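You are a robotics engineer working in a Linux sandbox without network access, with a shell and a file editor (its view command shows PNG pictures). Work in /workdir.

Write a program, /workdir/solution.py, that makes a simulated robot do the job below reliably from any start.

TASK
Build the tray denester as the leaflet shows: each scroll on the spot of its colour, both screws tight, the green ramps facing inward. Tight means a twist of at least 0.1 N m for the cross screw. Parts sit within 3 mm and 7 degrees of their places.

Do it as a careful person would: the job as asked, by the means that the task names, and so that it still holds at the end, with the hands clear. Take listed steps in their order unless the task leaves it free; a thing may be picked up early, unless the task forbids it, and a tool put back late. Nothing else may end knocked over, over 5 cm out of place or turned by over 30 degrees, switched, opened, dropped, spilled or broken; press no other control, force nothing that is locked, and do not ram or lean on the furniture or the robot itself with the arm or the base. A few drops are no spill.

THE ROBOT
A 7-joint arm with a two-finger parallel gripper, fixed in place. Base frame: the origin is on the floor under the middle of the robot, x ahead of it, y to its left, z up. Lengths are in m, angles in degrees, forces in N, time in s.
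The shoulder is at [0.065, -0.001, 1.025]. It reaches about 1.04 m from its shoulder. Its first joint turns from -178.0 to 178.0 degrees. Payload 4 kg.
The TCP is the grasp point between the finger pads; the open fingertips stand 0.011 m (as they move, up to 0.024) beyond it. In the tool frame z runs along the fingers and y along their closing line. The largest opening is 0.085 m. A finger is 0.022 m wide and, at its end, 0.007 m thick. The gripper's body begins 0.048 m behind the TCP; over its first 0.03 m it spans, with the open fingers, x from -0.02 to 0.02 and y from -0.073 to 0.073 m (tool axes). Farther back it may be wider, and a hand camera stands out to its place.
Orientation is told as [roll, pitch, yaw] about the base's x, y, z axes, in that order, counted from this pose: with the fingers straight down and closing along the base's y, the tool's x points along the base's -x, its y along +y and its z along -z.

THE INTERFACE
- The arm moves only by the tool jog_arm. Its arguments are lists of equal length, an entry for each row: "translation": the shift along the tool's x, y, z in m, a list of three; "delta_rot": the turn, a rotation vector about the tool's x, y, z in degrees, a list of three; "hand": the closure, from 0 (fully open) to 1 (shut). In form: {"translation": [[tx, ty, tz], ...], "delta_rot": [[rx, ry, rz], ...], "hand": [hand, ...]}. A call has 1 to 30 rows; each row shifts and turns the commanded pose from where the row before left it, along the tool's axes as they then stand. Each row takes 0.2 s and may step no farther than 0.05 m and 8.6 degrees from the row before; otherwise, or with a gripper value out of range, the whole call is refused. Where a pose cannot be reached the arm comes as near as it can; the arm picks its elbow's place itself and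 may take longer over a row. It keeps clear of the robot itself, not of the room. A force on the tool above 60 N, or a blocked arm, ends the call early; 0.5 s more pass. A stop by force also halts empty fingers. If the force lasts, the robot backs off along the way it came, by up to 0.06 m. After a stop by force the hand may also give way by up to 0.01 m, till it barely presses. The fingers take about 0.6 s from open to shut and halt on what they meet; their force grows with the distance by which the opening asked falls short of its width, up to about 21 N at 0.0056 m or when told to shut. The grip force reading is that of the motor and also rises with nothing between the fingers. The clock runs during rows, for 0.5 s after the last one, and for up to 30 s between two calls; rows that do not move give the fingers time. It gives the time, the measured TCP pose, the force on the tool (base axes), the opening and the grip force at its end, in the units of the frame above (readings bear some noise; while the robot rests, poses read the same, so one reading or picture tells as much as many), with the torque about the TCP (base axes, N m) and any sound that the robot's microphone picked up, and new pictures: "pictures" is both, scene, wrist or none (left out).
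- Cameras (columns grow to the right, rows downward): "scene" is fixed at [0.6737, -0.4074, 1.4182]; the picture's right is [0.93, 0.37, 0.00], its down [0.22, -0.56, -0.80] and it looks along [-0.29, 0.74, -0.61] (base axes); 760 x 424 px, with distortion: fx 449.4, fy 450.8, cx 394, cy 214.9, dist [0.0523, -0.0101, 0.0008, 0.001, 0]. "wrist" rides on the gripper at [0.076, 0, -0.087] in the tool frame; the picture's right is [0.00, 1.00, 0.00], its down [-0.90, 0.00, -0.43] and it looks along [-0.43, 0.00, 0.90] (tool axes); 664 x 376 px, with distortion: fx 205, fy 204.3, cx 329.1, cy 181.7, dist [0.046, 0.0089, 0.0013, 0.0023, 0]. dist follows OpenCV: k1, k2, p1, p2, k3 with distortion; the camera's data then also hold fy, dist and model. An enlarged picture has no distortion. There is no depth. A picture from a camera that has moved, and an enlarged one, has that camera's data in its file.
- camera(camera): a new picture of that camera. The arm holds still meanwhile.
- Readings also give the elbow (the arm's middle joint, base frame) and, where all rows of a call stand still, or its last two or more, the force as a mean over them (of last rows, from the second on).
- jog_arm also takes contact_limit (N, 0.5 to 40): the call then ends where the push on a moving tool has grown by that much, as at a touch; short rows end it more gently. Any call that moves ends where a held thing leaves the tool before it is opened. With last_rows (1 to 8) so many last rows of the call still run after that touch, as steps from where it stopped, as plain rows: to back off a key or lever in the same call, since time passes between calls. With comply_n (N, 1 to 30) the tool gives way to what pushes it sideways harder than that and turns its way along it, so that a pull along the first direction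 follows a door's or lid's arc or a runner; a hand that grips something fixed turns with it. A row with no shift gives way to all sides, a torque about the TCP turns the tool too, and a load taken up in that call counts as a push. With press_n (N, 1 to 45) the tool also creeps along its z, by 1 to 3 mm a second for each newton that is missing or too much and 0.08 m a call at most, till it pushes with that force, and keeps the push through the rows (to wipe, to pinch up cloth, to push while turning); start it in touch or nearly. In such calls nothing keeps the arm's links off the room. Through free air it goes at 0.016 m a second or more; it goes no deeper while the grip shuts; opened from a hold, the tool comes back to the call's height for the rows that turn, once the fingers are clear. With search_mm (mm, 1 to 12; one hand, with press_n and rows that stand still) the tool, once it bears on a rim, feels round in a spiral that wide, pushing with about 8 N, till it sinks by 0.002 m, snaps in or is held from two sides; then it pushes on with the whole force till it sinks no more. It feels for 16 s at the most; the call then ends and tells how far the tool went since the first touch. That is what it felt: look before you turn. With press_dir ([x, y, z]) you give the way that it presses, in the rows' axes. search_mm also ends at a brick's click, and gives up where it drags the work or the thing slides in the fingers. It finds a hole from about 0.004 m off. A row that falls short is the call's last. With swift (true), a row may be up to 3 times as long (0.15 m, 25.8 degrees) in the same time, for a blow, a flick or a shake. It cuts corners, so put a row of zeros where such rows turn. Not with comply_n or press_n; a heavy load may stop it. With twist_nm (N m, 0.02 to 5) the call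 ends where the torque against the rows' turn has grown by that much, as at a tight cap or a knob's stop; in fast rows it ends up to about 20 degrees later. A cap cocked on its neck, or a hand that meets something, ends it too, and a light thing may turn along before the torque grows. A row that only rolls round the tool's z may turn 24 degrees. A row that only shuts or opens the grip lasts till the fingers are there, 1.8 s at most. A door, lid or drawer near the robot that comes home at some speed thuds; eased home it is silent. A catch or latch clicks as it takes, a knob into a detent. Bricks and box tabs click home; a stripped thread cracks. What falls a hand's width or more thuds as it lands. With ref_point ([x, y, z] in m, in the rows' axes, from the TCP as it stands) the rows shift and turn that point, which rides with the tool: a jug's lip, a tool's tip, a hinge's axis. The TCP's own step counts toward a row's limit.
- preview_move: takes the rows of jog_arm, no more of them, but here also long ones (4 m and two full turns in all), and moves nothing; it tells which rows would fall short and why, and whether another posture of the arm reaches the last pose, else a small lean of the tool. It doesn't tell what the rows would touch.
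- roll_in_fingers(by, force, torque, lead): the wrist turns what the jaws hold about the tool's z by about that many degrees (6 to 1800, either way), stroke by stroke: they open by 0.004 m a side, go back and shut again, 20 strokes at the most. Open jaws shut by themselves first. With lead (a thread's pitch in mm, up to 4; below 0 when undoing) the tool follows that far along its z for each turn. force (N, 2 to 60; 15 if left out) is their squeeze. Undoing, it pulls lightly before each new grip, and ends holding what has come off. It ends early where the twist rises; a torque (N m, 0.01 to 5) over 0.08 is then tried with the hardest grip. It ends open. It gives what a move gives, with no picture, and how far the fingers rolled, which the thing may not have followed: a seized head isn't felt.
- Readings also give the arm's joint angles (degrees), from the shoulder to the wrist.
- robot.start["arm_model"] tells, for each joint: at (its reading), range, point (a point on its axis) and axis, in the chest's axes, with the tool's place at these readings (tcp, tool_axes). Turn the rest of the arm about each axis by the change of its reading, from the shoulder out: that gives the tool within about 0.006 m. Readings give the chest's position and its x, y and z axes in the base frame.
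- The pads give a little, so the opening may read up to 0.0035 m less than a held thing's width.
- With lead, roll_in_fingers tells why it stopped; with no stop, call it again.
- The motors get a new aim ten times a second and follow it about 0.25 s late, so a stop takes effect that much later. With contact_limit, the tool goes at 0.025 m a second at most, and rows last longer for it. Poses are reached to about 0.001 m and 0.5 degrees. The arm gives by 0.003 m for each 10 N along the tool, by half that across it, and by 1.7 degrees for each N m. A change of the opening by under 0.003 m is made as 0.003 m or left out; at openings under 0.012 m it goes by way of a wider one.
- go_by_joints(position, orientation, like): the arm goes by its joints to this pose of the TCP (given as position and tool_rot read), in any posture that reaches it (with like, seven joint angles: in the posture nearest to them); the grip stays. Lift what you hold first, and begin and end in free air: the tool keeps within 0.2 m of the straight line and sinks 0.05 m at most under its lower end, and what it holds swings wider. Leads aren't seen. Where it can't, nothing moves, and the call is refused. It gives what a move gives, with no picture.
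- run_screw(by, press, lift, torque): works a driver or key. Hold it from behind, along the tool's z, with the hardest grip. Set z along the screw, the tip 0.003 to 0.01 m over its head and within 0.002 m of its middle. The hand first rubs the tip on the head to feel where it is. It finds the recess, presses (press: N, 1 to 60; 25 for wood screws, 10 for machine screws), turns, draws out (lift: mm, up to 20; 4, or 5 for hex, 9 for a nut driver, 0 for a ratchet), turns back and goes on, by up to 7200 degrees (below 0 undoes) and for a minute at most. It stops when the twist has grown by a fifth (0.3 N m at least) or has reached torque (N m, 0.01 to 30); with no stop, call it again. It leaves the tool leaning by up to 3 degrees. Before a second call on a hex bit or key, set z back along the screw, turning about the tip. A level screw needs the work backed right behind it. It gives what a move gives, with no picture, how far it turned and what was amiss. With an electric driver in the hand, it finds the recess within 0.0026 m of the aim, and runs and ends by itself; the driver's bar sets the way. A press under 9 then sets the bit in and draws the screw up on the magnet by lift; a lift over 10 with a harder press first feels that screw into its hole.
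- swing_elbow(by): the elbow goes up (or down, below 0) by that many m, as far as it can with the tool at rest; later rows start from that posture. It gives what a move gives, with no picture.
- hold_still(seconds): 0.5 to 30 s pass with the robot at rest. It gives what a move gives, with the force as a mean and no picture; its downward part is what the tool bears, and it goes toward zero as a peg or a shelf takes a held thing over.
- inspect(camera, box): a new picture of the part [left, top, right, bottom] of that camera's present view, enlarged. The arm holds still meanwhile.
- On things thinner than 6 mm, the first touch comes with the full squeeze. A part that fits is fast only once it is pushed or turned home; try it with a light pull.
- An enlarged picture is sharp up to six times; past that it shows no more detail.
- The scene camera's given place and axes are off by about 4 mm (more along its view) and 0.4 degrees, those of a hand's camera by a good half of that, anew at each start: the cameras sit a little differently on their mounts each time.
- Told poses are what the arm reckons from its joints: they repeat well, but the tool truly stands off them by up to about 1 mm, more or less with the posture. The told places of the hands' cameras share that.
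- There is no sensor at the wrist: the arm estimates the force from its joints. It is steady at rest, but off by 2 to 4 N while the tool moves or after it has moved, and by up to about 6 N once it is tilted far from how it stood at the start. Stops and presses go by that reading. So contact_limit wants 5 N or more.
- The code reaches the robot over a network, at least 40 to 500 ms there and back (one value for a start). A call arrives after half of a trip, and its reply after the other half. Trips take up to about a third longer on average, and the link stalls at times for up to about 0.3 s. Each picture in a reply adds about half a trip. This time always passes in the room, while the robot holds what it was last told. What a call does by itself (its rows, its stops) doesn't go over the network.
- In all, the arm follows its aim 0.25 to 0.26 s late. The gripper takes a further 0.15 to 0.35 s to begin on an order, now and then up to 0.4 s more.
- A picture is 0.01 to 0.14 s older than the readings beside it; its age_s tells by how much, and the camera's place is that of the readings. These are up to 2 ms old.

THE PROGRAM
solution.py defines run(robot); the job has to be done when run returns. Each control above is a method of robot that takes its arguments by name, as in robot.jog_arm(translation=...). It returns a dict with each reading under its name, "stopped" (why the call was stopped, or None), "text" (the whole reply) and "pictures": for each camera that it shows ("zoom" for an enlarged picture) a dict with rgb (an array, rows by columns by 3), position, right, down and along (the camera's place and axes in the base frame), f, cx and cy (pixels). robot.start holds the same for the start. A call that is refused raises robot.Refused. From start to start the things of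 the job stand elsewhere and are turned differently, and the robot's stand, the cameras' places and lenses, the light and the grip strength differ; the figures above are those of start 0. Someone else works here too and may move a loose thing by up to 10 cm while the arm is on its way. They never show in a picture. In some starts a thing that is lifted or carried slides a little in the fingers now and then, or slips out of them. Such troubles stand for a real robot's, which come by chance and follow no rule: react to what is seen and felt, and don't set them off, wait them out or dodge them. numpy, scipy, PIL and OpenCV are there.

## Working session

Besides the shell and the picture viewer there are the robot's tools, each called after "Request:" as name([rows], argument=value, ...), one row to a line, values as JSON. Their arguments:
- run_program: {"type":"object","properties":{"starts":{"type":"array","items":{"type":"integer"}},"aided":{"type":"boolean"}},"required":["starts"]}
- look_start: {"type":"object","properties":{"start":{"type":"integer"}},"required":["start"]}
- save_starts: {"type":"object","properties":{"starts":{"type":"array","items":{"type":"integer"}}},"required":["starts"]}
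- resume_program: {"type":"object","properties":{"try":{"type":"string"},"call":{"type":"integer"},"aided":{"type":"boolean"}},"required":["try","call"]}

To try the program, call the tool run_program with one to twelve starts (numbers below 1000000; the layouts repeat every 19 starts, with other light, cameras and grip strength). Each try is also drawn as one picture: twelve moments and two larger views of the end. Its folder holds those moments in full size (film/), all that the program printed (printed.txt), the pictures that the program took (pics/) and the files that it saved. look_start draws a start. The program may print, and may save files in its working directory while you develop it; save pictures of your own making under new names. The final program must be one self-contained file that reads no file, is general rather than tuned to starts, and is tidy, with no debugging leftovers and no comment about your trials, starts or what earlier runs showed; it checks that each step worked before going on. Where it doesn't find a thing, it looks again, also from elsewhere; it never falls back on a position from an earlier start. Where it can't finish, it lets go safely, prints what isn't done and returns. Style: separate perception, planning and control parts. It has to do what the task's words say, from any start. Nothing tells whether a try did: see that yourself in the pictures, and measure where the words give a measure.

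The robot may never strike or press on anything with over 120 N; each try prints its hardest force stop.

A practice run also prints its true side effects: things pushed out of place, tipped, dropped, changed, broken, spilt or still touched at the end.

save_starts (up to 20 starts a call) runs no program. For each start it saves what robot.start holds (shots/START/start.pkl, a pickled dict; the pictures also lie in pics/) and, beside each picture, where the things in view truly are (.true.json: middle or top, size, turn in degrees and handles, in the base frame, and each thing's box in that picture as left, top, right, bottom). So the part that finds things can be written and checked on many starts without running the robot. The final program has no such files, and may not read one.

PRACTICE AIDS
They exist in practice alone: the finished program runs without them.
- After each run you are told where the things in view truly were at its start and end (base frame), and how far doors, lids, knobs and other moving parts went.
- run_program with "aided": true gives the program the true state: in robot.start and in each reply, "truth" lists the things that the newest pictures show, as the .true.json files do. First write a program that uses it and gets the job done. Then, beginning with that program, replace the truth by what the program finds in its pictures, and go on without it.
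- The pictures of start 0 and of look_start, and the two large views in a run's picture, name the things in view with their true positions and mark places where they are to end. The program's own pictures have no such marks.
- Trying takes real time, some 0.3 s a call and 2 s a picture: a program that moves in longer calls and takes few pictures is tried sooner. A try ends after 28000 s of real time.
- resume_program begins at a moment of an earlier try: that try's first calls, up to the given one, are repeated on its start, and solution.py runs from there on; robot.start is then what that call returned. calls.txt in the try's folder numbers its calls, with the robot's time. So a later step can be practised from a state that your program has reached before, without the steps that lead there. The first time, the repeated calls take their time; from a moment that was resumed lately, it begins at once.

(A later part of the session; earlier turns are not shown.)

```bash
cd /workdir && cat src/d_planning.py
```

```text
# ======================================================================================
# Planning
# ======================================================================================

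SHOULDER = np.array([60.0, 0.0, 1025.0])
UPPER_ARM, FOREARM = 420.8, 314.3
WRIST = 309.0          # from the TCP back to the wrist's middle
REACH = 728.0          # from the shoulder to the wrist's middle
EASY_REACH = 716.0
CLEAR_HEIGHT = BENCH_HEIGHT + 214
HOVER = 70.0
CLEARANCE = 7.0        # a part is carried this low, so that a slip does it no harm
APPROACH_GAP = 13.0    # how much wider than a part the fingers come down
NARROW_GAP = 6.0       # the same where there is little room
RELEASE_GAP = 9.0
NEVER = 1000.0         # the cost of what can't be done


def wrist_of(tool):
    return tool[:3, 3] - WRIST * tool[:3, 2] - SHOULDER


def stretch(tool):
    x, y, z = wrist_of(tool)
    return np.hypot(np.hypot(x, y) - 5, z)


def lean_and_heading(tool):
    """A hand's orientation as a turn about the upright, followed by a lean about a level axis."""
    lean = unit(np.cross(-UP, tool[:3, 2])) * angle_between(-UP, tool[:3, 2])
    return lean, yaw_of(inverse(turn(*lean)) @ tool @ DOWN)


def roll_of(tool):
    """About where the last joint stands."""
    return wrapped(180 - bearing(wrist_of(tool)) + lean_and_heading(tool)[1])


def wrist_joints(tool):
    """How far the last three joints are turned, with the elbow straight up."""
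    wrist = wrist_of(tool)
    side, far = unit(np.cross(UP, wrist)), length(wrist)
    drop = np.arccos(np.clip((far ** 2 + FOREARM ** 2 - UPPER_ARM ** 2) / (2 * far * FOREARM), -1, 1))
    forearm = np.cos(drop) * unit(wrist) + np.sin(drop) * np.cross(side, unit(wrist))
    hinge = np.cross(forearm, tool[:3, 2])
    return angle_between(side, hinge), angle_between(forearm, tool[:3, 2]), angle_between(hinge, -tool[:3, 1])


def strain(tool, rise, may_flip):
    """How awkward it is for the arm to come down by `rise` to a pose; a nearly straight wrist may flip over there."""
    near, far = sorted((stretch(tool), stretch(raised(tool, rise))))
    swivel, bend, roll = wrist_joints(tool)
    if may_flip and swivel > 95 and bend < 60:
        swivel, roll = 95, 180 - roll
    roll = max(roll, abs(roll_of(tool)))
    excess = np.maximum([2 * (far - EASY_REACH), roll - 125, swivel - 65, bend - 105, 35 - bend], 0)
    return 0.5 * excess.sum() + 0.03 * roll + NEVER * (far > REACH or near < 330 or roll > 165 or bend > 116 or swivel > 95)


def within_reach(tool):
    """The pose, drawn toward the robot as far as it has to be."""
    x, y, z = wrist_of(tool)
    excess = np.hypot(x, y) - 5 - np.sqrt(max(REACH ** 2 - z ** 2, 0))
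    return at(*-max(excess, 0) * unit(np.array([x, y]))) @ tool


def route(start, goal, step, roll=None):
    """Poses on the straight way to a goal. With `roll`, where the last joint stands, it turns as that joint can."""
    (lean_0, heading_0), (lean_1, heading_1) = lean_and_heading(start), lean_and_heading(goal)
    rough = 0 if roll is None else roll_of(goal) - roll + wrapped(bearing(wrist_of(goal)) - bearing(wrist_of(start)))
    sweep = rough + wrapped(heading_1 - heading_0 - rough)
    shift = goal[:3, 3] - start[:3, 3]
    count = int(max(length(shift) / step, np.hypot(length(lean_1 - lean_0), sweep) / 7.5)) + 1
    return [at(*start[:3, 3] + share * shift) @ turn(*lean_0 + share * (lean_1 - lean_0))
            @ at(yaw=heading_0 + share * sweep) @ DOWN for share in np.arange(1, count + 1) / count]


def joined(corners, step):
    """Poses within reach on the straight ways from each corner to the next."""
    return [within_reach(pose) for a, b in zip(corners, corners[1:]) for pose in route(a, b, step)]


def share_turned(points, ends, stretch_turned):
    """How much of its turn a thing has made at points between two ends, if it turns along a stretch (0 to 1) of the way."""
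    behind, ahead = (length(points[:, :2] - end[:2], axis=1) + 1e-6 for end in ends)
    return np.interp(behind / (behind + ahead), stretch_turned, (0, 1))


def has_slid(before, after):
    """Whether a part sits clearly otherwise in the fingers than before."""
    return (abs(untwist(at(z=-14) @ after @ inverse(before) @ at(z=14))) > (2.5, 2.5, 2, 4, 4, 4)).any()


def sunk(part, tool, opening):
    """How low a part that has given way may hang in the fingers; the frame swings down once they are on its faces."""
    pose, pads = tool @ part.held, (tool @ at(z=14))[:3, 3]
    if part.kind is FRAMES and part.firm and opening < 15:
        aside = tool[:3, 1] * np.sign(part.held[1, 3])
        pose = turned_about(pads, 90 * np.cross(UP, aside), pose)
    return inverse(tool) @ raised(pose, -20)


def look_pose(point, distance=330.0):
    """A pose from which the hand's camera has a point well in view, leaning only if it is far."""
    outward = at(*point, bearing(point - SHOULDER) + 180) @ DOWN
    for lean in range(0, 41, 5):
        tool = outward @ turn(y=lean) @ at(-25, 0, 87 - distance)
        if stretch(tool) < EASY_REACH:
            break
    return within_reach(tool)


def home_posture(tool):
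    """A pose high up and near the robot on a hand's side of it, and the arm's usual joint angles there."""
    side = bearing(tool[:3, 3] - SHOULDER)
    return at(*SHOULDER, side) @ at(440, 0, 50, 180) @ DOWN, [side, 20, 0, 85, 0, 75, 0]


def survey_poses(point):
    """Poses from which the hand's camera sees a point from three sides."""
    above = at(*point[:2], max(CLEAR_HEIGHT, point[2] + 100), bearing(point - SHOULDER) + 180)
    return [above @ at(yaw=yaw) @ DOWN @ at(x=60) for yaw in (-115, 0, 115)]


def search_points(point, radius):
    """A point, and points round it that are far enough from the robot, for views of this radius."""
    point = np.r_[point[:2], BENCH_HEIGHT + 30]
    ring = [point + 1.6 * radius * at(yaw=bearing(point - SHOULDER) + yaw)[:3, 0] for yaw in (0, 60, -60, 120, -120, 180)]
    return [point] + [other for other in ring if length((other - SHOULDER)[:2]) > 300]


def easiest(options, burden):
    """The one of (cost, option) pairs that costs least with its burden, and that sum."""
    best, least = None, NEVER
    for cost, option in sorted(options, key=lambda pair: pair[0]):
        if cost < least:
            cost += burden(option)
            if cost < least:
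                best, least = option, cost
    return best, least


def slant_of(held):
    """By how much the held driver points aside from the fingers, away from the hand's camera."""
    return np.degrees(np.arctan2(held[0, 2], -held[2, 2]))


def pivot_of(held):
    """The point of the held driver's axis that lies between the pads."""
    tip, axis = held[:3, 3], held[:3, 2]
    return tip + axis * ((13 * UP - tip) @ axis)


def swung(held, slant):
    """How the held driver sits once it is swung between the pads to a slant."""
    return turned_about(pivot_of(held), (0, slant_of(held) - slant, 0), held)


def with_tip(held, tip):
    """How the held driver sits if it has swung and slid between the pads till its tip is at this point."""
    x, _, z = tip - pivot_of(held)
    return rigid(swung(held, np.degrees(np.arctan2(-x, z)))[:3, :3], tip)


def pivot_poses(base, held, slant):
    """The hand's poses that swing the driver between the pads to a slant, its tip against a slot's wall.

    The first two lead down into the base's opening and the last one leads off the wall.
    """
    pivot = pivot_of(held)
    side, arm_length = np.sign(slant_of(held) - slant), length(pivot - held[:3, 3]) - 7

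    def pose(angle, back=0.0):
        tip_way = turn(y=-angle / 3)[:3, :3] @ -UP
        point = np.array([side * (SLOT_WALL - 3 - back), 0, 8]) - arm_length * tip_way
        return base @ at(*point) @ DOWN @ turn(y=2 * angle / 3) @ at(*-pivot)

    angles = np.linspace(slant_of(held), slant, 3 + int(abs(slant_of(held) - slant) / 4))
    return [raised(pose(angles[0], 20), 55), pose(angles[0], 20)] + [pose(a) for a in angles] + [pose(slant, 12)]


def driving_frame(point, yaw, tip):
    """A frame at a point whose z leads up to the wrist: upright, or leaning just enough to reach."""
    outward = unit((point - SHOULDER) * [1, 1, 0])
    for lean in np.arange(0, 6, 0.5):
        frame = at(*point) @ turn(*lean * np.cross(outward, UP)) @ at(yaw=yaw)
        if stretch(driving_pose(frame, tip, 14)) < REACH - 3:
            break
    return frame


def driving_pose(frame, tip, height, yaw=0.0):
    """The hand's pose with both its wrist and the driver's tip on the z axis of a frame."""
    aligned = turn(*np.degrees(np.cross(unit(tip + WRIST * UP), UP)))
    return frame @ at(z=height, yaw=yaw) @ DOWN @ aligned @ at(*-tip)


class Workplace:
    """What is known of where things are."""

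    def __init__(self):
        self.base = self.leaflet = None
        self.parts, self.driver = parts_list(), driver_part()
        self.holders = list(dict.fromkeys(part.holder for part in self.parts + [self.driver]))
        self.stage = self.holders[0]  # the flat board, on which parts are laid to be gripped anew
        self.failed = []              # the hand's poses at which something went wrong

    def pose_of(self, part):
        return self.base @ part.seat if part.placed else part.holder.pose @ part.rest

    def relief(self, *left_out):
        holders = [holder for holder in self.holders if holder.pose is not None]
        parts = [part for part in self.parts + [self.driver] if part.placed or part.at_rest and part.holder in holders]
        return Relief([(shape, pose) for shape, pose in ((BASE, self.base), (LEAFLET, self.leaflet)) if pose is not None]
                      + [(holder.body, holder.pose) for holder in holders if holder.body and holder not in left_out]
                      + [(part.kind.whole, self.pose_of(part)) for part in parts if part not in left_out], BENCH_HEIGHT)

    def niches(self, part):
        """The poses in which a part reaches into other things: the empty seats and holes for its kind."""
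        like = [other for other in self.parts if other.kind is part.kind]
        depths = (0, -2.5, -5) if part.kind is SCREWS else (0,)
        return ([raised(self.base @ other.seat, depth) for other in like if not other.placed for depth in depths]
                + [other.holder.pose @ other.rest for other in like if not other.at_rest])

    def homes(self, part):
        """The poses, with costs, in which a part can go back into its holder or into a like part's empty place."""
        places = [other.rest for other in self.parts + [self.driver] if other.kind is part.kind and not other.at_rest]
        lies = [(0.03 * abs(way), at(yaw=way)) for way in part.kind.astray.ways]
        if part.kind is FRAMES and not part.firm:
            lies += [(0.5 * tilt, at(yaw=way) @ FRAME.resting(turn(*tilt * axis)))
                     for way, tilt, axis in product((0, 180), (25, 40, 55), np.r_[np.eye(3)[:2], -np.eye(3)[:2]])]
        return [(cost, part.holder.pose @ place @ lie) for place, (cost, lie) in product(places, lies)]


@dataclass(eq=False)
class Grip:
    """The hand at `tool` closes from `opening` to `width` on a part, which then sits in it as `held`."""
    tool: np.ndarray
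    held: np.ndarray
    width: float
    opening: float


class Planner:
    """Chooses grips and ways among the things of a workplace, as they stand."""

    def __init__(self, workplace, *left_out):
        self.workplace, self.relief = workplace, workplace.relief(*left_out)

    def way(self, start, goal, roll, opening):
        """Poses on the way of the empty hand, high up."""
        track = [start] + route(start, goal, 30, roll)
        poses = self.skimming(track, hand_points(round(opening)), 15, CLEAR_HEIGHT - FINGERTIP)
        return joined([start, poses[0]] + poses + [poses[-1], goal], 45)

    def low_way(self, start, goal, roll, opening, part):
        """The legs of the way on which a held part has the least far to fall; each climb ends a leg."""
        body = carry(part.held, part.kind.whole.surface)
        points, middle = np.vstack([hand_points(round(opening)), body]), body.mean(0)
        points -= 0.03 * length(np.cross(points, start[2, :3]), axis=1)[:, None] * start[2, :3]  # what juts out droops
        ends = carry(np.array([start, goal]), middle[None])[:, 0]
        turns = [start] + route(start, goal, length((goal - start)[:3, 3]) / 200 + 1e-3, roll)
        turns = np.array([rigid(pose[:3, :3], -pose[:3, :3] @ middle) for pose in turns])
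        options = [(*self.valley(ends, turns, stretch_turned, points, body), stretch_turned)
                   for stretch_turned in ((0, 1), (0.45, 1), (0, 0.55))]
        _, path, stretch_turned = min(options, key=lambda option: option[0] + 300 * (1 - np.ptp(option[2])))
        passed = np.r_[0, np.cumsum(length(np.diff(path, axis=0), axis=1) + 1e-6)]
        swing = sum(length(untwist(inverse(a) @ b)[3:]) for a, b in zip(turns, turns[1:]))
        marks = np.linspace(0, passed[-1], 2 + int(max(passed[-1] / 7, swing / 4)))
        places = np.column_stack([np.interp(marks, passed, column) for column in path.T])
        shares = np.sort(share_turned(places, ends, stretch_turned)) if passed[-1] > 60 else marks / marks[-1]
        poses = [at(*place, BENCH_HEIGHT) @ turns[round(share * (len(turns) - 1))] for place, share in zip(places, shares)]
        poses = self.skimming(poses, points, CLEARANCE + part.doubt)
        rises = np.r_[99, np.diff(carry(np.array(poses), middle[None])[:, 0, 2]), 99]
        legs, last = [[]], start
        for k, pose in enumerate(poses + [goal]):
            if k % 2 == 0 or k >= len(poses) or abs(rises[k:k + 2]).max() > 1.5:
                legs[-1], last = legs[-1] + joined([last, pose], 20), pose
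            if 4 < k < len(poses) - 4 and rises[k] > 5 and rises[k + 1:k + 4].max() < 5:
                legs.append([])
        return legs

    def valley(self, ends, turns, stretch_turned, points, body):
        """The path in x and y of a carried body's middle that keeps it lowest over what is under it, with its cost.

        `points` are those of the hand and the body; `turns` bring them about that middle along a stretch of the way.
        """
        low, high = ends.min(0) - 130, ends.max(0) + 130
        cells = np.array(list(product(np.arange(low[0], high[0], 10), np.arange(low[1], high[1], 10), [0.0])))
        stages, prices = np.round(12 * share_turned(cells, ends, stretch_turned)), np.zeros(len(cells))
        for stage in np.unique(stages):
            chosen, pose = stages == stage, turns[round(stage / 12 * (len(turns) - 1))]
            places, around, under = cells[chosen][:, None], carry(pose, points[::2]), carry(pose, some(body, 60))
            heights = (self.relief.height(places + around, 12) - around[:, 2]).max(1) + CLEARANCE
            ground = self.relief.height(places + under)
            fall = heights + under[:, 2].min() - ground.mean(1) + ground.std(1)
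            cells[chosen, 2] = heights
            far = length(cells[chosen] + wrist_of(pose), axis=1)
            prices[chosen] = 1 + np.minimum(fall / 12, 4.5) ** 2 + 30 * ((far > REACH) | (far < 340))
        toward_edge = np.maximum(np.ptp(body, axis=0)[:2].max() / 2 - 120 - carry(inverse(self.workplace.base), cells)[:, 1], 0)
        first, last = cKDTree(cells[:, :2]).query(ends[:, :2])[1]
        cost, path = cheapest_path(cells, prices + (toward_edge / 25) ** 2, first, last, 15)
        path = np.pad(np.vstack([ends[:1], path[1:-1], ends[1:]])[:, :2], ((6, 6), (0, 0)), "reflect", reflect_type="odd")
        return cost, gaussian_filter1d(path, 1.3, axis=0)[6:-6]

    def skimming(self, poses, points, clearance, floor=0.0):
        """Poses, raised till points of the tool's frame pass over the relief by a clearance, and over a floor."""
        heights = np.array([pose[2, 3] for pose in poses])
        for _ in range(2):
            moved = [carry(within_reach(raised(pose, height - pose[2, 3])), points) for pose, height in zip(poses, heights)]
            heights += [max(clearance - self.relief.headroom(there, 5), floor - there[:, 2].min(), 0) for there in moved]
        heights = grey_closing(maximum_filter1d(heights, 3), 3)
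        return [raised(pose, height - pose[2, 3]) for pose, height in zip(poses, heights)]

    def lack(self, tool, *openings):
        """By how much the hand has to be raised from a pose to touch nothing."""
        return max(0, 1.5 - min(self.relief.headroom(carry(tool, hand_points(round(opening))), 2) for opening in openings))

    def has_room(self, tool, opening):
        """Whether the hand can get to a pose and open there."""
        return strain(tool, 20, True) < NEVER and self.lack(tool, opening, opening + RELEASE_GAP) < 4

    def burden(self, tool, rise, opening, may_flip=False):
        """How awkward, how cramped and how doubtful it is for the hand to come down by `rise` to a pose."""
        cost = strain(tool, rise, may_flip)
        if cost >= NEVER:
            return cost
        near = self.relief.points[length(self.relief.points - tool[:3, 3], axis=1) < 220]
        gap = min(hand_gap(carry(inverse(raised(tool, height)), near), opening).min(initial=99)
                  for height in (0, 15, 30, 50, 70))
        failures = sum(length(untwist(inverse(tool) @ other)) < 20 for other in self.workplace.failed)
        return cost + 4 * max(5 - gap, 0) + 30 * failures

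    def seating(self, part, held):
        """The easiest of the poses in which a held part fits its seat, and its burden."""
        kind, seat = part.kind, self.workplace.base @ part.seat
        return easiest([(0, seat @ at(yaw=spin)) for spin in kind.spins],
                       lambda pose: self.burden(pose @ inverse(held), kind.depth + 15, kind.width + RELEASE_GAP))

    def upright_grip(self, part, pose):
        """The grip that is easiest both for taking a part that stands upright and for seating it, or None."""
        kind, options = part.kind, []
        for (hand, cost), gap in product(kind.grips, (APPROACH_GAP, NARROW_GAP)):
            lack = self.lack(pose @ hand, kind.width + gap, kind.width)
            tool = raised(pose @ hand, lack)
            if lack < kind.astray.shallower and angle_between(pose[:3, 2], UP) < 8:
                options.append((cost + 2 * lack + 3 * (APPROACH_GAP - gap),
                                Grip(tool, inverse(tool) @ pose, kind.width, kind.width + gap)))
        return easiest(options, lambda grip: self.burden(grip.tool, HOVER, grip.opening) + self.seating(part, grip.held)[1])[0]

    def driver_grip(self, pose):
        """A grip across the handle of the driver that lies on the bench, with the hand's camera over its butt, or None."""
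        opening, options, ground = DRIVER_WIDTH + APPROACH_GAP, [], pose @ inverse(DRIVER_LYING)
        if ground[2, 3] > BENCH_HEIGHT + 6 or angle_between(ground[:3, 2], UP) > 8:
            return None
        tips = np.array([(11 * i, (opening / 2 + 7) * j, 23.3) for i, j in CORNERS])
        for roll, pitch in product(span(21, 3), span(24, 6)):
            hand = at(z=16.2) @ DOWN @ turn(x=roll) @ turn(y=pitch)
            pad = max(10, (2.5 - carry(hand, tips)[:, 2].min()) / -hand[2, 2])
            tool = ground @ hand @ at(z=-pad)
            if pad < 19 and self.lack(tool, opening) < 3:
                options.append((0.3 * np.hypot(roll, pitch) + pad, Grip(tool, inverse(tool) @ pose, DRIVER_WIDTH, opening)))
        return easiest(options, lambda grip: self.burden(grip.tool, 40, opening))[0]

    def driver_rests(self, driver):
        """The poses on and just beside its spot in which the driver lies free, each after how far it is shifted."""
        shifts = sorted((shift for shift in product(span(28, 7), repeat=2) if length(shift) < 30), key=length)
        rests = [(length(shift), at(*shift) @ DRIVER_LYING) for shift in shifts]
        return [(far, rest) for far, rest in rests
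                if not far or self.relief.headroom(carry(driver.holder.pose @ rest, DRIVER.surface), 5) > -2]

    def roomy_rest(self, driver):
        """The nearest of those poses at which the hand has room to spare for gripping the driver."""
        for _, rest in self.driver_rests(driver):
            spares = [at(*spare * unit((rest - DRIVER_LYING)[:2, 3])) for spare in (0, -7)]
            if all(self.driver_grip(driver.holder.pose @ spare @ rest) for spare in spares):
                return rest
        return DRIVER_LYING

    def driver_return(self, driver):
        """The slant to swing the held driver to and the pose to lay it in, whichever are easiest."""
        def burden(option):
            grip = Grip(None, swung(driver.held, option[0]), DRIVER_WIDTH, None)
            return self.setting(grip, [(0, driver.holder.pose @ option[1])], 0, 4)[1]

        options = [(0.3 * abs(lean) + 2 * far, (90 + lean, rest))
                   for lean, (far, rest) in product(span(24, 4), self.driver_rests(driver))]
        return easiest(options, burden)[0] or (90, driver.rest)

    def loose_grips(self, kind, pose, pinches, rolls=(0,)):
        """The grips, with costs, that the hand has room for on a part in any pose.

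        They close along a line that is off level by one of `rolls`; the pads turn the part to it.
        """
        found, pose = [], kind.astray.righted(pose)
        for (frame, width, pinch_cost), roll in product(pinches, rolls):
            point, line = (pose @ frame)[:3, 3], (pose @ frame)[:3, 1]
            tilt, across = 90 - angle_between(line, UP) - roll, unit(np.cross(UP, line))
            taken = turned_about(point, tilt * across, pose)
            if kind.astray.round and pose[2, 2] < 0.7:
                taken = taken @ at(yaw=yaw_of(frame))
            body, upright = carry(taken, kind.whole.surface[::3]), at(*point) @ turn(*-roll * across)
            ways = product((APPROACH_GAP, NARROW_GAP), (-90, 90), span(63, 9), span(10.5, 3.5))
            for gap, side, pitch, shift in ways if abs(tilt) < 35 else ():
                opening = width + gap + (0 if kind.astray.round else 0.3) * abs(tilt)
                tool = upright @ at(yaw=bearing(line) + side) @ at(x=shift) @ DOWN @ turn(y=pitch) @ at(z=-12)
                tool = raised(tool, max(self.lack(tool, opening, width) - 1, 0))
                x, _, z = carry(inverse(tool), point[None])[0]
                bite = min(11 - abs(x), 23.3 - z)
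                if bite >= 2 and hand_gap(carry(inverse(tool), body), 85).min() > 2:
                    cost = pinch_cost + 0.3 * (abs(tilt) + abs(roll)) + APPROACH_GAP - gap + 0.005 * pitch ** 2 + 40 / bite
                    found.append((cost + self.burden(tool, 40, opening), Grip(tool, inverse(tool) @ taken, width, opening)))
        return [(cost, grip) for cost, grip in found if cost < NEVER]

    def setting(self, grip, goals, above, slack=0.0):
        """The easiest of the goals over which, by `above`, a gripped part can be let go, and its burden.

        With `slack`, the hand may come that much nearer to things than is planned for.
        """
        def burden(goal):
            tool, opening = raised(goal, above) @ inverse(grip.held), grip.width + RELEASE_GAP
            lean = angle_between(tool[:3, 2], -UP)
            if lean > 66 + slack or stretch(tool) > REACH or self.lack(raised(tool, slack), opening, grip.width) > 0.5:
                return NEVER
            return 0.005 * lean ** 2 + self.burden(tool, 40, opening, True)

        return easiest(goals, burden)

    def homing(self, part, grips):
        """The easiest of the grips with which a part goes back to its holder, and that burden."""
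        homes, above = self.workplace.homes(part), part.kind.astray.fall
        upright = [(cost, grip) for cost, grip in grips
                   if angle_between((homes[0][1] @ inverse(grip.held))[:3, 2], -UP) < 66]
        return easiest(upright, lambda grip: self.setting(grip, homes, above)[1])

    def layings(self, part):
        """The poses, with costs, in which a part can lie on the flat board to be gripped anew."""
        kind, board, found = part.kind, self.workplace.stage.pose, []
        for (rank, lie), x, y, yaw in product(enumerate(kind.astray.lays), (99, 33, -33), (-35, 20), range(0, 360, 30)):
            pose = board @ at(x, y, 20, yaw) @ kind.whole.resting(lie)
            if self.relief.headroom(carry(pose, kind.whole.surface), 12) > -1:
                found.append((10 * rank + 0.05 * abs(x) + 0.1 * abs(y) + 15 * abs(pose[:3, 2] @ board[:3, 1]), pose))
        return found

    def retrieval(self, part, pose):
        """How to take a stray part, and the pose in which to lay it down if that grip can't take it home."""
        kind = part.kind
        grips = self.loose_grips(kind, pose, kind.astray.pinches, span(20, 10) if kind is DRIVERS else (0,))
        grips = grips or self.loose_grips(kind, pose, kind.astray.pinches, (-8, 8, -16, 16))
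        grip, _ = self.homing(part, grips)
        if grip is not None:
            return grip, None
        layings = self.layings(part)
        for _ in range(8):
            grip, _ = easiest(grips, lambda grip: self.setting(grip, layings, 0, 3)[1])
            if grip is None:
                break
            goal, _ = self.setting(grip, layings, 0, 3)
            if self.homing(part, self.loose_grips(kind, goal, kind.astray.pinches[:2]))[0] is not None:
                return grip, goal
            layings = [(cost, other) for cost, other in layings if not np.allclose(other[:3, :3], goal[:3, :3])]
        return None, None

    def freeing(self, part, grip):
        """Poses of the hand that draw a gripped part out from under the base's plate, if it reaches in there."""
        body = carry(grip.held, part.kind.whole.surface[::2])
        if self.relief.headroom(carry(grip.tool, body)) < -8:
            moves = product(span(80, 8), span(80, 8), (1, 14, 28), span(45, 15))
            for *shift, yaw in sorted(moves, key=length):
                goal = at(*shift) @ turned_about(grip.tool[:3, 3], (0, 0, yaw), grip.tool)
                if self.relief.headroom(carry(goal, body), 3) > -2 and stretch(goal) < REACH:
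                    way = route(grip.tool, goal, 3)
                    if all(self.relief.admits(carry(pose, body), 4) and self.lack(pose, grip.width) < 1 for pose in way):
                        return way
        return []

    def dragging(self, part, pose):
        """Where the shut fingers press on a part that they can't grip, and where they draw it to, or None."""
        body = carry(pose, part.kind.whole.surface)
        top, axis = body[body[:, 2] > body[:, 2].max() - 2].mean(0), pose[:3, np.argmax(part.kind.astray.extent)]
        options = []
        for way, yaw in product(range(0, 360, 30), ROUND):
            toward = at(yaw=way)[:3, 0]
            tool = at(*top + 3 * toward + FINGERTIP * UP, yaw) @ DOWN
            end = at(*30 * toward) @ tool
            if min(self.relief.headroom(body + far * toward) for far in (10, 20, 30)) > -3:
                there = body + 30 * toward
                crowding = np.mean(self.relief.height(there, 20) > there[:, 2] + 2)
                cost = 60 * crowding + 15 * abs(axis @ toward) - 10 * toward @ self.workplace.base[:3, 1]
                options.append((30 + cost + NEVER * (self.lack(tool, 0) + self.lack(end, 0) > 0), (tool, end)))
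        return easiest(options, lambda option: self.burden(option[0], 40, 0))[0]
```

```bash
cd /workdir && cat src/e_control.py && sed -n 1,260p src/f_job.py
```

```text
# ======================================================================================
# Control
# ======================================================================================

class Arm:
    """Moves the arm and the fingers. Rows count from the commanded pose, which `aim` keeps track of."""

    def __init__(self, robot):
        self.robot, self.reading = robot, robot.start
        self.aim = self.pose
        self.closure = 0.0
        self.load = None  # the width of what the fingers should be holding

    @property
    def pose(self):
        axes = Rotation.from_euler("xyz", self.reading["tool_rot"], degrees=True).as_matrix()
        return rigid(axes, 1000 * np.array(self.reading["position"])) @ DOWN

    @property
    def opening(self):
        return 1000 * self.reading["gripper_width"]

    @property
    def roll(self):
        return self.reading["joint angles"][6]

    @property
    def contorted(self):
        """Whether the wrist has flipped over or the elbow has sunk aside."""
        _, _, elbow, _, swivel, bend, _ = self.reading["joint angles"]
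        return bend < 0 or abs(swivel) > 120 or abs(elbow) > 80

    def call(self, name, aim, loaded=False, **arguments):
        """Runs a control that should leave the tool at `aim`; tells why it stopped, if it did.

        Unless the arm gives under a load, what it misses by is put down to the commanded pose.
        """
        try:
            self.reading = getattr(self.robot, name)(**arguments)
        except self.robot.Refused as refusal:
            raise Trouble(f"the robot refused a move: {refusal}") from None
        stopped, off = self.reading["stopped"], untwist(inverse(aim) @ self.pose)
        astray = (abs(off) > (1.5, 1.5, 3, 0.7, 0.7, 0.7)).any()
        self.aim = aim @ twist(off * (1 if stopped else 0 if loaded else 1 if astray else 0.2))
        if self.load and ("left the tool" in (stopped or "") or abs(self.opening - self.load) > min(4, self.load / 4)):
            self.load = None
            raise Trouble("it has slipped from the fingers")
        return stopped

    def picture(self, camera, frame=None):
        if frame is None:
            return self.robot.camera(camera=camera)["pictures"][camera]
        return self.robot.inspect(camera=camera, box=frame)["pictures"]["zoom"]

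    def follow(self, poses, **options):
        """Goes through poses, a row for each; tells why it stopped, if it did."""
        rows = np.array([untwist(inverse(a) @ b) for a, b in zip([self.aim] + poses, poses)])
        for batch in np.array_split(np.arange(len(rows)), -(-len(rows) // 30)):
            stopped = self.call("jog_arm", poses[batch[-1]], translation=(rows[batch, :3] / 1000).tolist(),
                                delta_rot=rows[batch, 3:].tolist(), hand=[self.closure] * len(batch), **options)
            if stopped:
                return stopped
        return None

    def go(self, poses, **options):
        """Goes through poses in free air."""
        stopped = self.follow(poses, **options)
        if stopped:
            raise Trouble(f"a move was cut short: {stopped}")

    def move(self, goal, step=20.0):
        self.go(route(self.aim, goal, step))

    def swing(self, goal):
        """A straight move that turns the way round that the last joint can go."""
        self.go(route(self.aim, goal, 30, self.roll))

    def settle(self, goal, step=20.0):
        """A straight move that has to end at its goal, and that notes how far the arm sags there."""
        for _ in range(3):
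            self.move(goal, step)
            self.aim[2, 3] = self.pose[2, 3]
            if length(self.reading["force"]) > 14:
                raise Trouble("something is in the way")
            if length(self.pose[:2, 3] - goal[:2, 3]) < 1.2 and abs(self.pose[2, 3] - goal[2, 3]) < 3:
                return
        if length(self.pose[:3, 3] - goal[:3, 3]) > 3:
            raise Trouble("the arm doesn't get there")

    def rise(self, height, step=6.0):
        self.move(within_reach(raised(self.aim, height)), step)

    def feel(self, goal, limit):
        """A slow move straight down that ends at a touch; tells how far above its goal the hand stays."""
        stopped = self.follow(route(self.aim, goal, 3.0), loaded=True, contact_limit=limit)
        short = self.pose[2, 3] - goal[2, 3]
        self.aim = raised(goal, short if stopped else 0)
        return short

    def lift_elbow(self):
        if abs(self.reading["joint angles"][2]) > 35:
            self.call("swing_elbow", self.aim, by=0.4)

    def straighten(self):
        """Takes the empty hand up and in, and there brings the arm back to its usual posture."""
        home, joints = home_posture(self.aim)
        self.rise(max(CLEAR_HEIGHT + 30 - self.aim[2, 3], 0), 20)
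        self.move(rigid(self.aim[:3, :3], home[:3, 3]), 30)
        angles = Rotation.from_matrix((home @ DOWN)[:3, :3]).as_euler("xyz", degrees=True)
        self.call("go_by_joints", home, position=(home[:3, 3] / 1000).tolist(), orientation=angles.tolist(), like=joints)

    def open_to(self, width):
        self.closure, self.load = float(np.clip(1 - width / 85, 0, 1)), None
        self.follow([self.aim])

    def close_on(self, width):
        """Shuts the fingers; tells whether they hold something of this width."""
        self.open_to(0)
        if abs(self.opening - width) < 3:
            self.load = self.opening
        return self.load is not None

    def roll_in(self, angle):
        """Turns a held screw in with the fingers, which end open."""
        self.load = None
        self.call("roll_in_fingers", self.aim, by=angle, lead=1)

    def pause(self):
        self.call("hold_still", self.aim, loaded=True, seconds=0.5)

    def twist_at(self, pose):
        """Goes to a pose near by, and gives the twist (N m) with which the work resists a clockwise turn there."""
        self.follow([pose], loaded=True)
        self.pause()
        return self.reading["wrist_torque"][2]


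# ======================================================================================
# The job
# ======================================================================================

ATTEMPTS = 10
NUDGES = [at(), at()] + [at(yaw=yaw) @ at(x=far) @ at(yaw=-yaw) for far, yaws in ((1.3, (0, 180, 90, 270)), (2.2, ROUND))
                         for yaw in yaws]
STROKE = 128.0  # the driver turns from this far to one side of the wrist's middle to the other
IN_HAND = (1.5, 0.7, 0.7, 0.01, 0.01, 0.7)  # how far a part may sit from where it was gripped
TIGHT = 0.25    # N m: the 0.1 that is asked for, and room for the arm's rough reading


class Scout:
    """Takes the hand round the bench and finds things."""

    def __init__(self, arm, workplace):
        self.arm, self.eyes, self.workplace = arm, Eyes(arm), workplace

    def travel(self, goal):
        """Takes the empty hand to a pose."""
        arm = self.arm
        if arm.contorted:
            arm.straighten()
        arm.go(Planner(self.workplace).way(arm.aim, goal, arm.roll, arm.opening))
        arm.lift_elbow()

    def bring(self, part, place, above):
        """Carries a held part to above a place, and sees before each leg of the way whether it has slid."""
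        arm, legs = self.arm, None
        while legs != []:
            held = self.look_at_held(part, IN_HAND)[0] if part.firm else part.held
            slid = has_slid(part.held, held)
            if slid or legs is None:
                part.held = held if slid else part.held
                planner, goal = Planner(self.workplace), place @ inverse(part.held)
                if slid and not planner.has_room(goal, arm.opening):
                    raise Trouble("it has slid in the fingers")
                legs = planner.low_way(arm.aim, raised(goal, above), arm.roll, arm.opening, part)
            if arm.follow(legs.pop(0), contact_limit=20):
                part.doubt += 15
                raise Trouble("it met something on its way")
        arm.lift_elbow()

    def stand_back(self, pose):
        """Goes to a pose to look from, or to above it if something stands there."""
        planner = Planner(self.workplace)
        self.travel(within_reach(planner.skimming([pose], hand_points(round(self.arm.opening)), 15)[0]))

    def find_base(self):
        """Finds the base and, from three sides of it, how the hand's camera sits."""
        arm, eyes = self.arm, self.eyes
        for place in self.base_places():
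            self.travel(look_pose(place))
            for guess, _ in spot(eyes.wrist(), BASE_PATTERN, at(*place), 250, range(0, 180, 3))[:1]:
                if guess[:3, 1] @ (guess[:3, 3] - SHOULDER) < 0:
                    guess = guess @ at(yaw=180)
                guess, views = raised(guess, PLATE_HEIGHT), []
                for yaw, height in ((0, 85), (0, 200), (-90, 140), (180, 200), (180, 85)):
                    arm.swing(within_reach(guess @ at(z=height, yaw=yaw) @ DOWN @ at(x=-35)))
                    views.append(eyes.wrist(BASE, guess, 12))
                try:
                    base, mount = calibrate(views, guess, eyes.mount)
                    base = raised(base, self.feel_post(base))
                except Trouble as trouble:
                    print(trouble)
                    continue
                self.workplace.base, eyes.mount = refine(views, base, mount, 0.01)
                return
        raise Trouble("the base wasn't found")

    def get_bearings(self):
        """Finds all that stands on the bench; the leaflet from before and after the hand has gone aside to a board."""
        workplace, first = self.workplace, self.eyes.scene()
        self.arm.lift_elbow()
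        self.find_base()
        self.locate(workplace.stage)
        workplace.leaflet = find_leaflet([first, self.eyes.scene()], raised(workplace.base, -PLATE_HEIGHT))
        for holder in sorted(workplace.holders[1:], key=lambda holder: holder.shape is not FRAME):
            with suppress(Trouble):
                self.locate(holder)

    def base_places(self):
        middle = at(*SHOULDER[:2], BENCH_HEIGHT)
        for guess, _ in spot(self.eyes.scene(), BASE_PATTERN, middle, 900, range(0, 180, 4), 5):
            yield guess[:3, 3]
        for yaw in (45, 0, 90, -45):
            yield (middle @ at(yaw=yaw) @ at(x=550))[:3, 3]

    def feel_post(self, base):
        """How much higher than thought the base is, by a touch on its near post."""
        touch = base @ at(*POST + FINGERTIP * UP, 180) @ DOWN
        self.arm.open_to(0)
        self.arm.move(raised(touch, 30))
        self.arm.settle(raised(touch, 14))
        height = self.arm.feel(raised(touch, -14), 6) - 14
        self.arm.rise(30)
        self.arm.open_to(85)
        if height < -12:
            raise Trouble("the base's post wasn't felt")
        return height

    def pattern_of(self, holder):
        """A holder's colours; those of a board include what still stands on it."""
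        return holder.pattern + [(part.kind.colour, part.rest[2, 3] + 25, [(*part.rest[:2, 3], 12, 12, 1)])
                                 for part in self.workplace.parts
                                 if part.holder is holder and holder.shape is BOARD and part.kind.colour and part.at_rest]

    def likely_places(self, holder):
        """Where it was last seen, where the scene camera suggests, and then all along the bench."""
        bench = raised(self.workplace.base, -PLATE_HEIGHT)
        if holder.pose is not None:
            yield holder.pose[:3, 3]
        for guess, score in spot(self.eyes.scene(), self.pattern_of(holder), bench, 600, range(0, 360, 6), 4):
            if score > 0.4:
                yield guess[:3, 3]
        for y, x in product((30, -110, 170), (330, -330)):
            yield (bench @ at(x, y))[:3, 3]

    def locate(self, holder):
        """Looks where a holder lies now; tells whether that is a new place."""
        twins = [other.pose[:3, 3] for other in self.workplace.holders
                 if other is not holder and other.shape is holder.shape and other.pose is not None]
        for place in self.likely_places(holder):
            for _ in range(3):
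                self.stand_back(look_pose(place))
                found = sight(self.eyes.wrist(), holder, self.pattern_of(holder), at(*place), 220)
                if found is None or any(length(found[:3, 3] - other) < 120 for other in twins):
                    break
                off, place = length(found[:3, 3] - place), found[:3, 3]
                if off < 70:
                    moved = holder.pose is None or (abs(untwist(inverse(holder.pose) @ found)) > (5, 5, 5, 2, 2, 2)).any()
                    holder.pose = found if moved else holder.pose
                    return moved
        raise Trouble(f"the {holder.name} wasn't found")

    def look_at(self, kind, guess, play):
        """The pose of a part that should be near `guess`, or None if it isn't there."""
        view = self.eyes.wrist(kind.shape, guess, 12)
        level = guess @ inverse(DRIVER_LYING) if kind is DRIVERS else guess
        search = span(7, 1), span(7, 1), [0], [0], [0], span(4, 2) if play[5] > 1 else [0]
        pose, support = fit(view, kind.shape, guess, play, search, level)
        return pose if support > kind.clarity and has_colour(view, kind, pose) else None

    def look_at_held(self, part, play):
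        """How a part sits in the hand, and the view, in which the part hides what lies behind it."""
        tool, shape = self.arm.pose, part.kind.whole
        view = self.eyes.wrist(shape, tool @ part.held, 18)
        pose, support = fit_held(view, part.kind, tool @ part.held, play)
        held = inverse(tool) @ pose if support > 0.4 else part.held
        if support < part.shown * (0.7 if has_slid(part.held, held) else 0.5):
            part.firm = False
            raise Trouble("it has shifted in the fingers")
        part.shown = max(part.shown, support)
        view.screens = [(shape, tool @ held)]
        return held, view

    def seat_offset(self, view, part):
        """How far a part's seat shows from where it should be."""
        workplace = self.workplace
        if part.kind is SCREWS:
            landmark, expected = BAR, workplace.base @ at(*part.seat[:2, 3], POST[2])
        else:
            landmark, expected = BASE, workplace.base
            view.screens += [(other.kind.shape, workplace.pose_of(other)) for other in workplace.parts if other.placed]
        seen, support = fit(view, landmark, expected, (1, 1, 0.01, 0.01, 0.01, 0.01))
        return (seen[:2, 3] - expected[:2, 3]) * (support > 0.5)

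    def look_at_tip(self, tip):
        """A view of the driver's tip over a bar, and the tip's place in the tool's frame, or None if it isn't near `tip`."""
        guess = self.arm.pose @ at(*tip) @ DOWN
        view = self.eyes.wrist(BIT, guess, 22)
        search = span(14, 0.5), span(2, 0.5), [0], [0], [0], [0]
        pose, support = fit(view, BIT, guess, (2, 1, 0.01, 0.01, 0.01, 0.01), search)
        return view, (inverse(self.arm.pose) @ pose)[:3, 3] if support > 0.6 else None

    def survey(self, part, point, shown, radius):
        """Looks at a disc of radius `shown` from three sides for a part whose middle is within `radius` of it.

        Gives the views and what they suggest, the likeliest first.
        """
        workplace, views = self.workplace, []
        for pose in survey_poses(point):
            self.stand_back(pose)
            views.append(self.eyes.wrist(Shape(marks=[circle(0, 0, 0, shown, 10)]), at(*point), 0))
        relief = workplace.relief(part.holder if part.kind is FRAMES else None)
        return views, recognise(views, part.kind, point, radius, relief, workplace.niches(part))

    def search(self, part):
        """The pose of a part that isn't where it belongs: looks round where it was last, then farther off."""
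        kind, workplace = part.kind, self.workplace
        self.arm.open_to(85)
        for holder in workplace.holders:
            if holder.shape is BOARD or holder.pose is None:
                with suppress(Trouble):
                    self.locate(holder)
        radius, size = min(45 * (1 + kind.astray.cell), 140), length(np.ptp(kind.whole.surface, axis=0)) / 2
        doubtful = []
        for point in search_points(part.last_near, radius):
            guesses = [pose for merit, pose in self.survey(part, point, radius, radius)[1] if merit > 0.4]
            middles = [carry(pose, kind.whole.middle[None])[0] for pose in guesses]
            for k in thinned(middles, 30)[:2] if middles else ():
                views, found = self.survey(part, middles[k], size + 25, 20 + 0.4 * size)
                for merit, pose in found[:1]:
                    if kind in SCROLLS.values() and pose[2, 2] > 0.9:
                        pose = with_spin(views, kind, pose)
                    doubtful.append((merit - 0.1 * sum(length(middles[k] - miss) < 15 + size / 2 for miss in part.misses), pose))
                    if doubtful[-1][0] > 0.6:
                        return pose
        merit, pose = max(doubtful, key=lambda pair: pair[0], default=(0, None))
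        if merit < 0.42:
            raise Lost(f"the {kind.name} wasn't found")
        return pose

    def find(self, part):
        if not part.at_rest:
            return part.kind.astray.righted(self.search(part))
        self.arm.open_to(part.kind.width + APPROACH_GAP)
        self.locate(part.holder)
        return self.workplace.pose_of(part)


class Job:
    """Handles the parts and the driver."""

    def __init__(self, robot):
        self.arm, self.workplace = Arm(robot), Workplace()
        self.scout = Scout(self.arm, self.workplace)
        self.loose = [part for part in self.workplace.parts if part.kind is SCREWS]
        self.chances = 0  # after how many more troubles what is held may stay in the hand

    # ---- Taking and setting down

    def grasp(self, part, grip, way_out=()):
        """Comes down on a part from above it, takes it, draws it along a way if there is one, and lifts it off."""
        arm, pose = self.arm, grip.tool @ grip.held
        part.last_near = carry(pose, part.kind.whole.middle[None])[0]
        self.workplace.failed.append(grip.tool)
        arm.settle(raised(grip.tool, 36))
        if arm.feel(grip.tool, 10) > 3:
            raise Trouble("the fingers met something on their way down")
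        if not arm.close_on(grip.width):
            part.misses.append(part.last_near)
            arm.open_to(grip.opening)
            raise Trouble("the fingers didn't close on it")
        self.workplace.failed.pop()
        part.held, part.firm, part.shown, part.last_near = inverse(arm.pose) @ pose, True, 0.0, None
        self.chances = 2
        if way_out:
            arm.follow(way_out, contact_limit=15)
        arm.rise(CLEARANCE + 1 + part.kind.astray.hole)

    def pick(self, part, pose):
        """Takes a part that stands upright, after a last look at it; tells whether there is a grip for that."""
        kind, planner = part.kind, Planner(self.workplace, part)
        grip = planner.driver_grip(pose) if kind is DRIVERS else planner.upright_grip(part, pose)
        if grip is None:
            return False
        self.arm.open_to(grip.opening)
        self.scout.travel(within_reach(raised(grip.tool, HOVER)))
        seen, at_rest = self.scout.look_at(kind, pose, kind.play), part.at_rest
```

```bash
cd /workdir && sed -n 260,560p src/f_job.py
```

```text
        seen, at_rest = self.scout.look_at(kind, pose, kind.play), part.at_rest
        if seen is None and at_rest:
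            part.last_near = carry(pose, kind.whole.middle[None])[0]
            if self.scout.locate(part.holder):
                part.last_near = None
            raise Trouble("it isn't where it was")
        if at_rest:
            part.rest = inverse(part.holder.pose) @ seen
        if seen is not None:
            grip.tool = seen @ inverse(grip.held)
        self.grasp(part, grip)
        return True

    def lower_into(self, part, place, depth, seat):
        """Carries a held part over a place and feels it in by `depth`; `seat` tells whether that is its seat."""
        arm, scout = self.arm, self.scout
        nudges = NUDGES[:2] + [at(yaw=yaw) for yaw in (7, -7) if part.kind in SCROLLS.values()] + NUDGES[2:]
        scout.bring(part, place, depth + CLEARANCE)
        for nudge in nudges[:8] if seat else nudges:
            held, view = scout.look_at_held(part, IN_HAND if seat else (0.7, 0.7, 0.7, 0.01, 2, 0.5))
            slid, part.held = has_slid(part.held, held), held
            goal = at(*scout.seat_offset(view, part) if seat else ()) @ place @ nudge @ inverse(held)
            if slid:
                if not Planner(self.workplace).has_room(goal, arm.opening):
                    raise Trouble("it has slid in the fingers")
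                arm.rise(max(goal[2, 3] + depth + CLEARANCE - arm.aim[2, 3], 0))
            arm.settle(raised(goal, depth + 4))
            if arm.feel(raised(goal, -3), 8) < 5:
                return
            arm.move(raised(goal, depth + CLEARANCE), 6)
        self.workplace.failed.append(goal)
        raise Trouble("it doesn't go in")

    def set_down(self, part, place):
        """Carries a held part over a place and lowers it till it rests there."""
        self.scout.bring(part, place, CLEARANCE + 3)
        self.arm.feel(raised(place @ inverse(part.held), -6 if part.firm else -45), 6)

    def release(self, part):
        """Opens the hand and takes it off; till it is seen, the part is only known to be near."""
        arm = self.arm
        part.last_near, part.held = carry(arm.pose @ part.held, part.kind.whole.middle[None])[0], None
        arm.open_to((arm.load or part.kind.width) + RELEASE_GAP)
        if abs(arm.aim[2, 1]) > 0.4:
            arm.move(arm.aim @ at(z=-30), 6)
        arm.rise(55, 10)

    def put_back(self, part):
        """Takes a held part back to its holder, and into its hole there if it is known how it is held."""
        astray, arm = part.kind.astray, self.arm
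        above, here = astray.fall if part.firm else astray.hole, (arm.pose @ part.held)[:3, 3]
        homes = [(cost + 0.05 * length(home[:3, 3] - here), home) for cost, home in self.workplace.homes(part)]
        slack = 10 if part.kind is DRIVERS else 4
        home, _ = Planner(self.workplace).setting(Grip(None, part.held, arm.load, None), homes, above, slack)
        if home is None:
            raise Trouble("it can't go back to its holder as it is held")
        if astray.hole and part.firm:
            self.lower_into(part, raised(home, above), astray.hole - above, False)
            self.release(part)
            part.rest, part.last_near = inverse(part.holder.pose) @ home, None
        else:
            self.set_down(part, raised(home, above))
            self.release(part)

    def retrieve(self, part, pose):
        """Takes a stray part back to its holder, or else moves it to where it can be taken better."""
        arm, planner = self.arm, Planner(self.workplace, part)
        part.last_near = carry(pose, part.kind.whole.middle[None])[0]
        grip, laid = planner.retrieval(part, pose)
        if grip is None:
            self.drag(part, planner.dragging(part, pose))
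            return
        arm.open_to(grip.opening)
        self.scout.travel(within_reach(raised(grip.tool, 45)))
        self.grasp(part, grip, planner.freeing(part, grip))
        if laid is None:
            self.put_back(part)
        else:
            self.set_down(part, laid)
            self.release(part)

    def drag(self, part, poses):
        """Draws a part into the open under the shut fingertips."""
        if poses is None:
            part.misses.append(part.last_near)
            raise Trouble("the fingers can't get at it")
        arm, (start, end) = self.arm, poses
        self.workplace.failed.append(start)
        arm.open_to(0)
        self.scout.travel(within_reach(raised(start, 30)))
        pressing = arm.feel(raised(start, -5), 6) - 7.5
        arm.follow([raised(start, pressing)], loaded=True)
        arm.follow(route(arm.aim, raised(end, pressing), 3), loaded=True, contact_limit=15)
        arm.rise(40)

    def recover(self, part):
        """Gets the hand clear after a trouble. What it still holds is kept, to be put back, or lowered and let go."""
        arm = self.arm
        arm.pause()
        holds = part.held is not None and arm.closure == 1 and arm.opening > 2.5
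        if holds and self.chances > 0:
            self.chances -= 1
            if not (arm.load and part.firm):
                part.held, part.firm, arm.load = sunk(part, arm.pose, arm.opening), False, arm.opening
            arm.rise(CLEARANCE)
            return
        arm.load = None
        if part.held is not None:
            part.last_near, part.held = carry(arm.pose @ part.held, part.kind.whole.middle[None])[0], None
        if holds:
            arm.feel(raised(arm.aim, BENCH_HEIGHT + FINGERTIP - arm.aim[2, 3]), 6)
            arm.open_to(arm.opening + APPROACH_GAP)
        arm.rise(40)

    def persist(self, part, step):
        """Repeats a step with a part till the step tells that it is done."""
        troubled = False
        for _ in range(ATTEMPTS):
            try:
                if troubled:
                    self.recover(part)
                troubled = False
                if step(part):
                    return
            except Trouble as trouble:
                print(f"The {part.kind.name}: {trouble}.")
                troubled = True
        self.chances = 0
        self.recover(part)
        raise Lost(f"the {part.kind.name} gave too much trouble")

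    # ---- The parts

    def sits(self, part, pose):
        """Whether a part at this pose is in its seat."""
        off = inverse(self.workplace.base @ part.seat) @ pose
        turned = min(abs(wrapped(yaw_of(off) - spin)) for spin in part.kind.spins)
        return (length(off[:2, 3]) < 3 and -7 < off[2, 3] < 3 and angle_between(off[:3, 2], UP) < 6
                and (part.kind.astray.round or turned < 6))

    def fit_part(self, part):
        """One go at bringing a part to its seat; tells whether it is seen there."""
        kind, workplace, scout = part.kind, self.workplace, self.scout
        if part.held is not None:
            self.put_back(part)
            return False
        pose = scout.find(part)
        if not self.sits(part, pose):
            if not self.pick(part, pose):
                self.retrieve(part, pose)
                return False
            seat, _ = Planner(workplace).seating(part, part.held)
            if seat is None:
                raise Trouble("its seat is out of reach as it is held")
            self.lower_into(part, seat, kind.depth, True)
            if kind is SCREWS:
                self.arm.roll_in(1620)
                seat = raised(seat, -3)
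            self.release(part)
            pose = scout.look_at(kind, seat, np.maximum(kind.play, (0, 0, 2, 0, 0, 0)))
        if pose is None or not self.sits(part, pose):
            raise Trouble("it doesn't show in its seat")
        part.placed, part.last_near = True, None
        return True

    # ---- The driver

    def swing_driver(self, driver, slant):
        """Swings the driver between the pads to a slant."""
        arm, base = self.arm, self.workplace.base
        if abs(slant_of(driver.held)) > 30:
            self.scout.bring(driver, pivot_poses(base, driver.held, slant)[0] @ driver.held, 0)
        above, beside, *swing = pivot_poses(base, driver.held, slant)
        arm.swing(above)
        arm.settle(beside, 10)
        arm.move(swing[0], 5)
        arm.load = DRIVER_WIDTH  # the handle isn't quite round, and may roll between the pads from here on
        arm.follow(swing[1:])
        driver.held, driver.shown = swung(driver.held, slant), 0.0
        arm.rise(62, 15)

    def gauge(self, driver, screw):
        """Touches the bar beside a screw to note where the driver's tip is; gives the screw's foot on the bar."""
        arm, base, tip = self.arm, self.workplace.base, driver.held[:3, 3]
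        frame = driving_frame(carry(base, np.array([[18, screw.seat[1, 3], BAR_TOP]]))[0], yaw_of(base), tip)
        arm.swing(driving_pose(frame, tip, 14))
        _, seen = self.scout.look_at_tip(tip)
        tip = tip if seen is None else seen
        arm.settle(driving_pose(frame, tip, 12))
        view, tip = self.scout.look_at_tip(tip + (arm.feel(driving_pose(frame, tip, -10), 6) - 10) * UP)
        arm.rise(14)
        if tip is None:
            raise Trouble("its tip doesn't show where it should")
        driver.held = with_tip(driver.held, tip)
        seat = raised(base @ screw.seat, -3.5)
        head, support = fit(view, SCREW, seat, (1, 1, 0.01, 0.01, 0.01, 0.01),
                            (span(3, 0.5), span(3, 0.5), [0], [0], [0], [0]))
        return np.r_[(head if support > 0.6 else seat)[:2, 3], frame[2, 3]]

    def drive(self, foot, tip):
        """One stroke of the driver; tells whether the screw is tight after it."""
        arm = self.arm
        frame = driving_frame(foot, bearing(foot - SHOULDER) - 180, tip)
        arm.swing(driving_pose(frame, tip, 12, STROKE))
        arm.settle(driving_pose(frame, tip, 12, STROKE))
        pressing = arm.feel(driving_pose(frame, tip, -4, STROKE), 6) - 9
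        arm.follow([driving_pose(frame, tip, pressing, STROKE)], loaded=True)
        stopped = arm.follow([driving_pose(frame, tip, pressing - (STROKE - yaw) / 360, yaw)
                              for yaw in np.linspace(STROKE, -STROKE, 31)[1:]], loaded=True, twist_nm=0.3)
        yaw = yaw_of(inverse(frame) @ arm.pose @ DOWN)
        tight = bool(stopped) and self.resistance(lambda more: driving_pose(frame, tip, pressing - 0.7, yaw - more)) > TIGHT
        arm.move(raised(arm.aim, 12 - pressing), 3)
        return tight

    def resistance(self, pose_at):
        """The twist with which a screw resists; `pose_at` gives the hand's pose for so many degrees more.

        The arm's reading has an offset, which shows once the driver is eased off within its play.
        """
        twists = []
        for more in range(0, 31, 6):
            twists.append(self.arm.twist_at(pose_at(more)))
            if twists[-1] - twists[0] > 2.4 * TIGHT:
                break
        return np.mean(twists[-2:]) - np.mean([self.arm.twist_at(pose_at(more - less)) for less in (3, 5, 7)])

    def tighten(self, driver, screw):
        for _ in range(4):
            foot = self.gauge(driver, screw)
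            if any(self.drive(foot, driver.held[:3, 3]) for _ in range(3)):
                self.loose.remove(screw)
                return

    def lies_home(self, driver, pose):
        home = driver.holder.pose @ DRIVER_LYING
        off = np.diff(carry(np.array([home, pose]), DRIVER.middle[None]), axis=0)
        return length(off) < 40 and angle_between(home[:3, 2], pose[:3, 2]) < 15 and pose[2, 3] < BENCH_HEIGHT + 15

    def use_driver(self, driver):
        """One go at tightening the screws and laying the driver back; tells whether all that is done."""
        if driver.held is None:
            pose = self.scout.find(driver)
            if not self.loose and self.lies_home(driver, pose):
                driver.last_near = None
                return True
            if not (self.loose and self.pick(driver, pose)):
                driver.rest = Planner(self.workplace, driver).roomy_rest(driver)
                self.retrieve(driver, pose)
                return False
            self.swing_driver(driver, 0)
            for screw in list(self.loose):
                self.tighten(driver, screw)
        if driver.firm and abs(slant_of(driver.held)) < 30:
            slant, driver.rest = Planner(self.workplace).driver_return(driver)
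            self.swing_driver(driver, slant)
        self.put_back(driver)
        if self.scout.look_at(DRIVERS, self.workplace.pose_of(driver), DRIVERS.play) is None:
            return False
        driver.last_near = None
        return not self.loose

    def tighten_screws(self):
        try:
            self.persist(self.workplace.driver, self.use_driver)
        except Lost:
            if self.loose:
                raise
            print("The driver isn't back in its place.")

    def build(self):
        self.scout.get_bearings()
        for part in self.workplace.parts:
            if part.kind is GUIDES and self.loose:
                self.tighten_screws()
            self.persist(part, self.fit_part)
        self.scout.stand_back(look_pose(self.workplace.base[:3, 3]))


def run(robot):
    job = Job(robot)
    try:
        job.build()
    except (Trouble, Lost) as trouble:
        missing = [part.kind.name for part in job.workplace.parts if not part.placed]
        print(f"Not finished: {trouble}. Not in place: {', '.join(missing) or 'nothing'}. "
              f"Screws not tight: {len(job.loose)}.")
```

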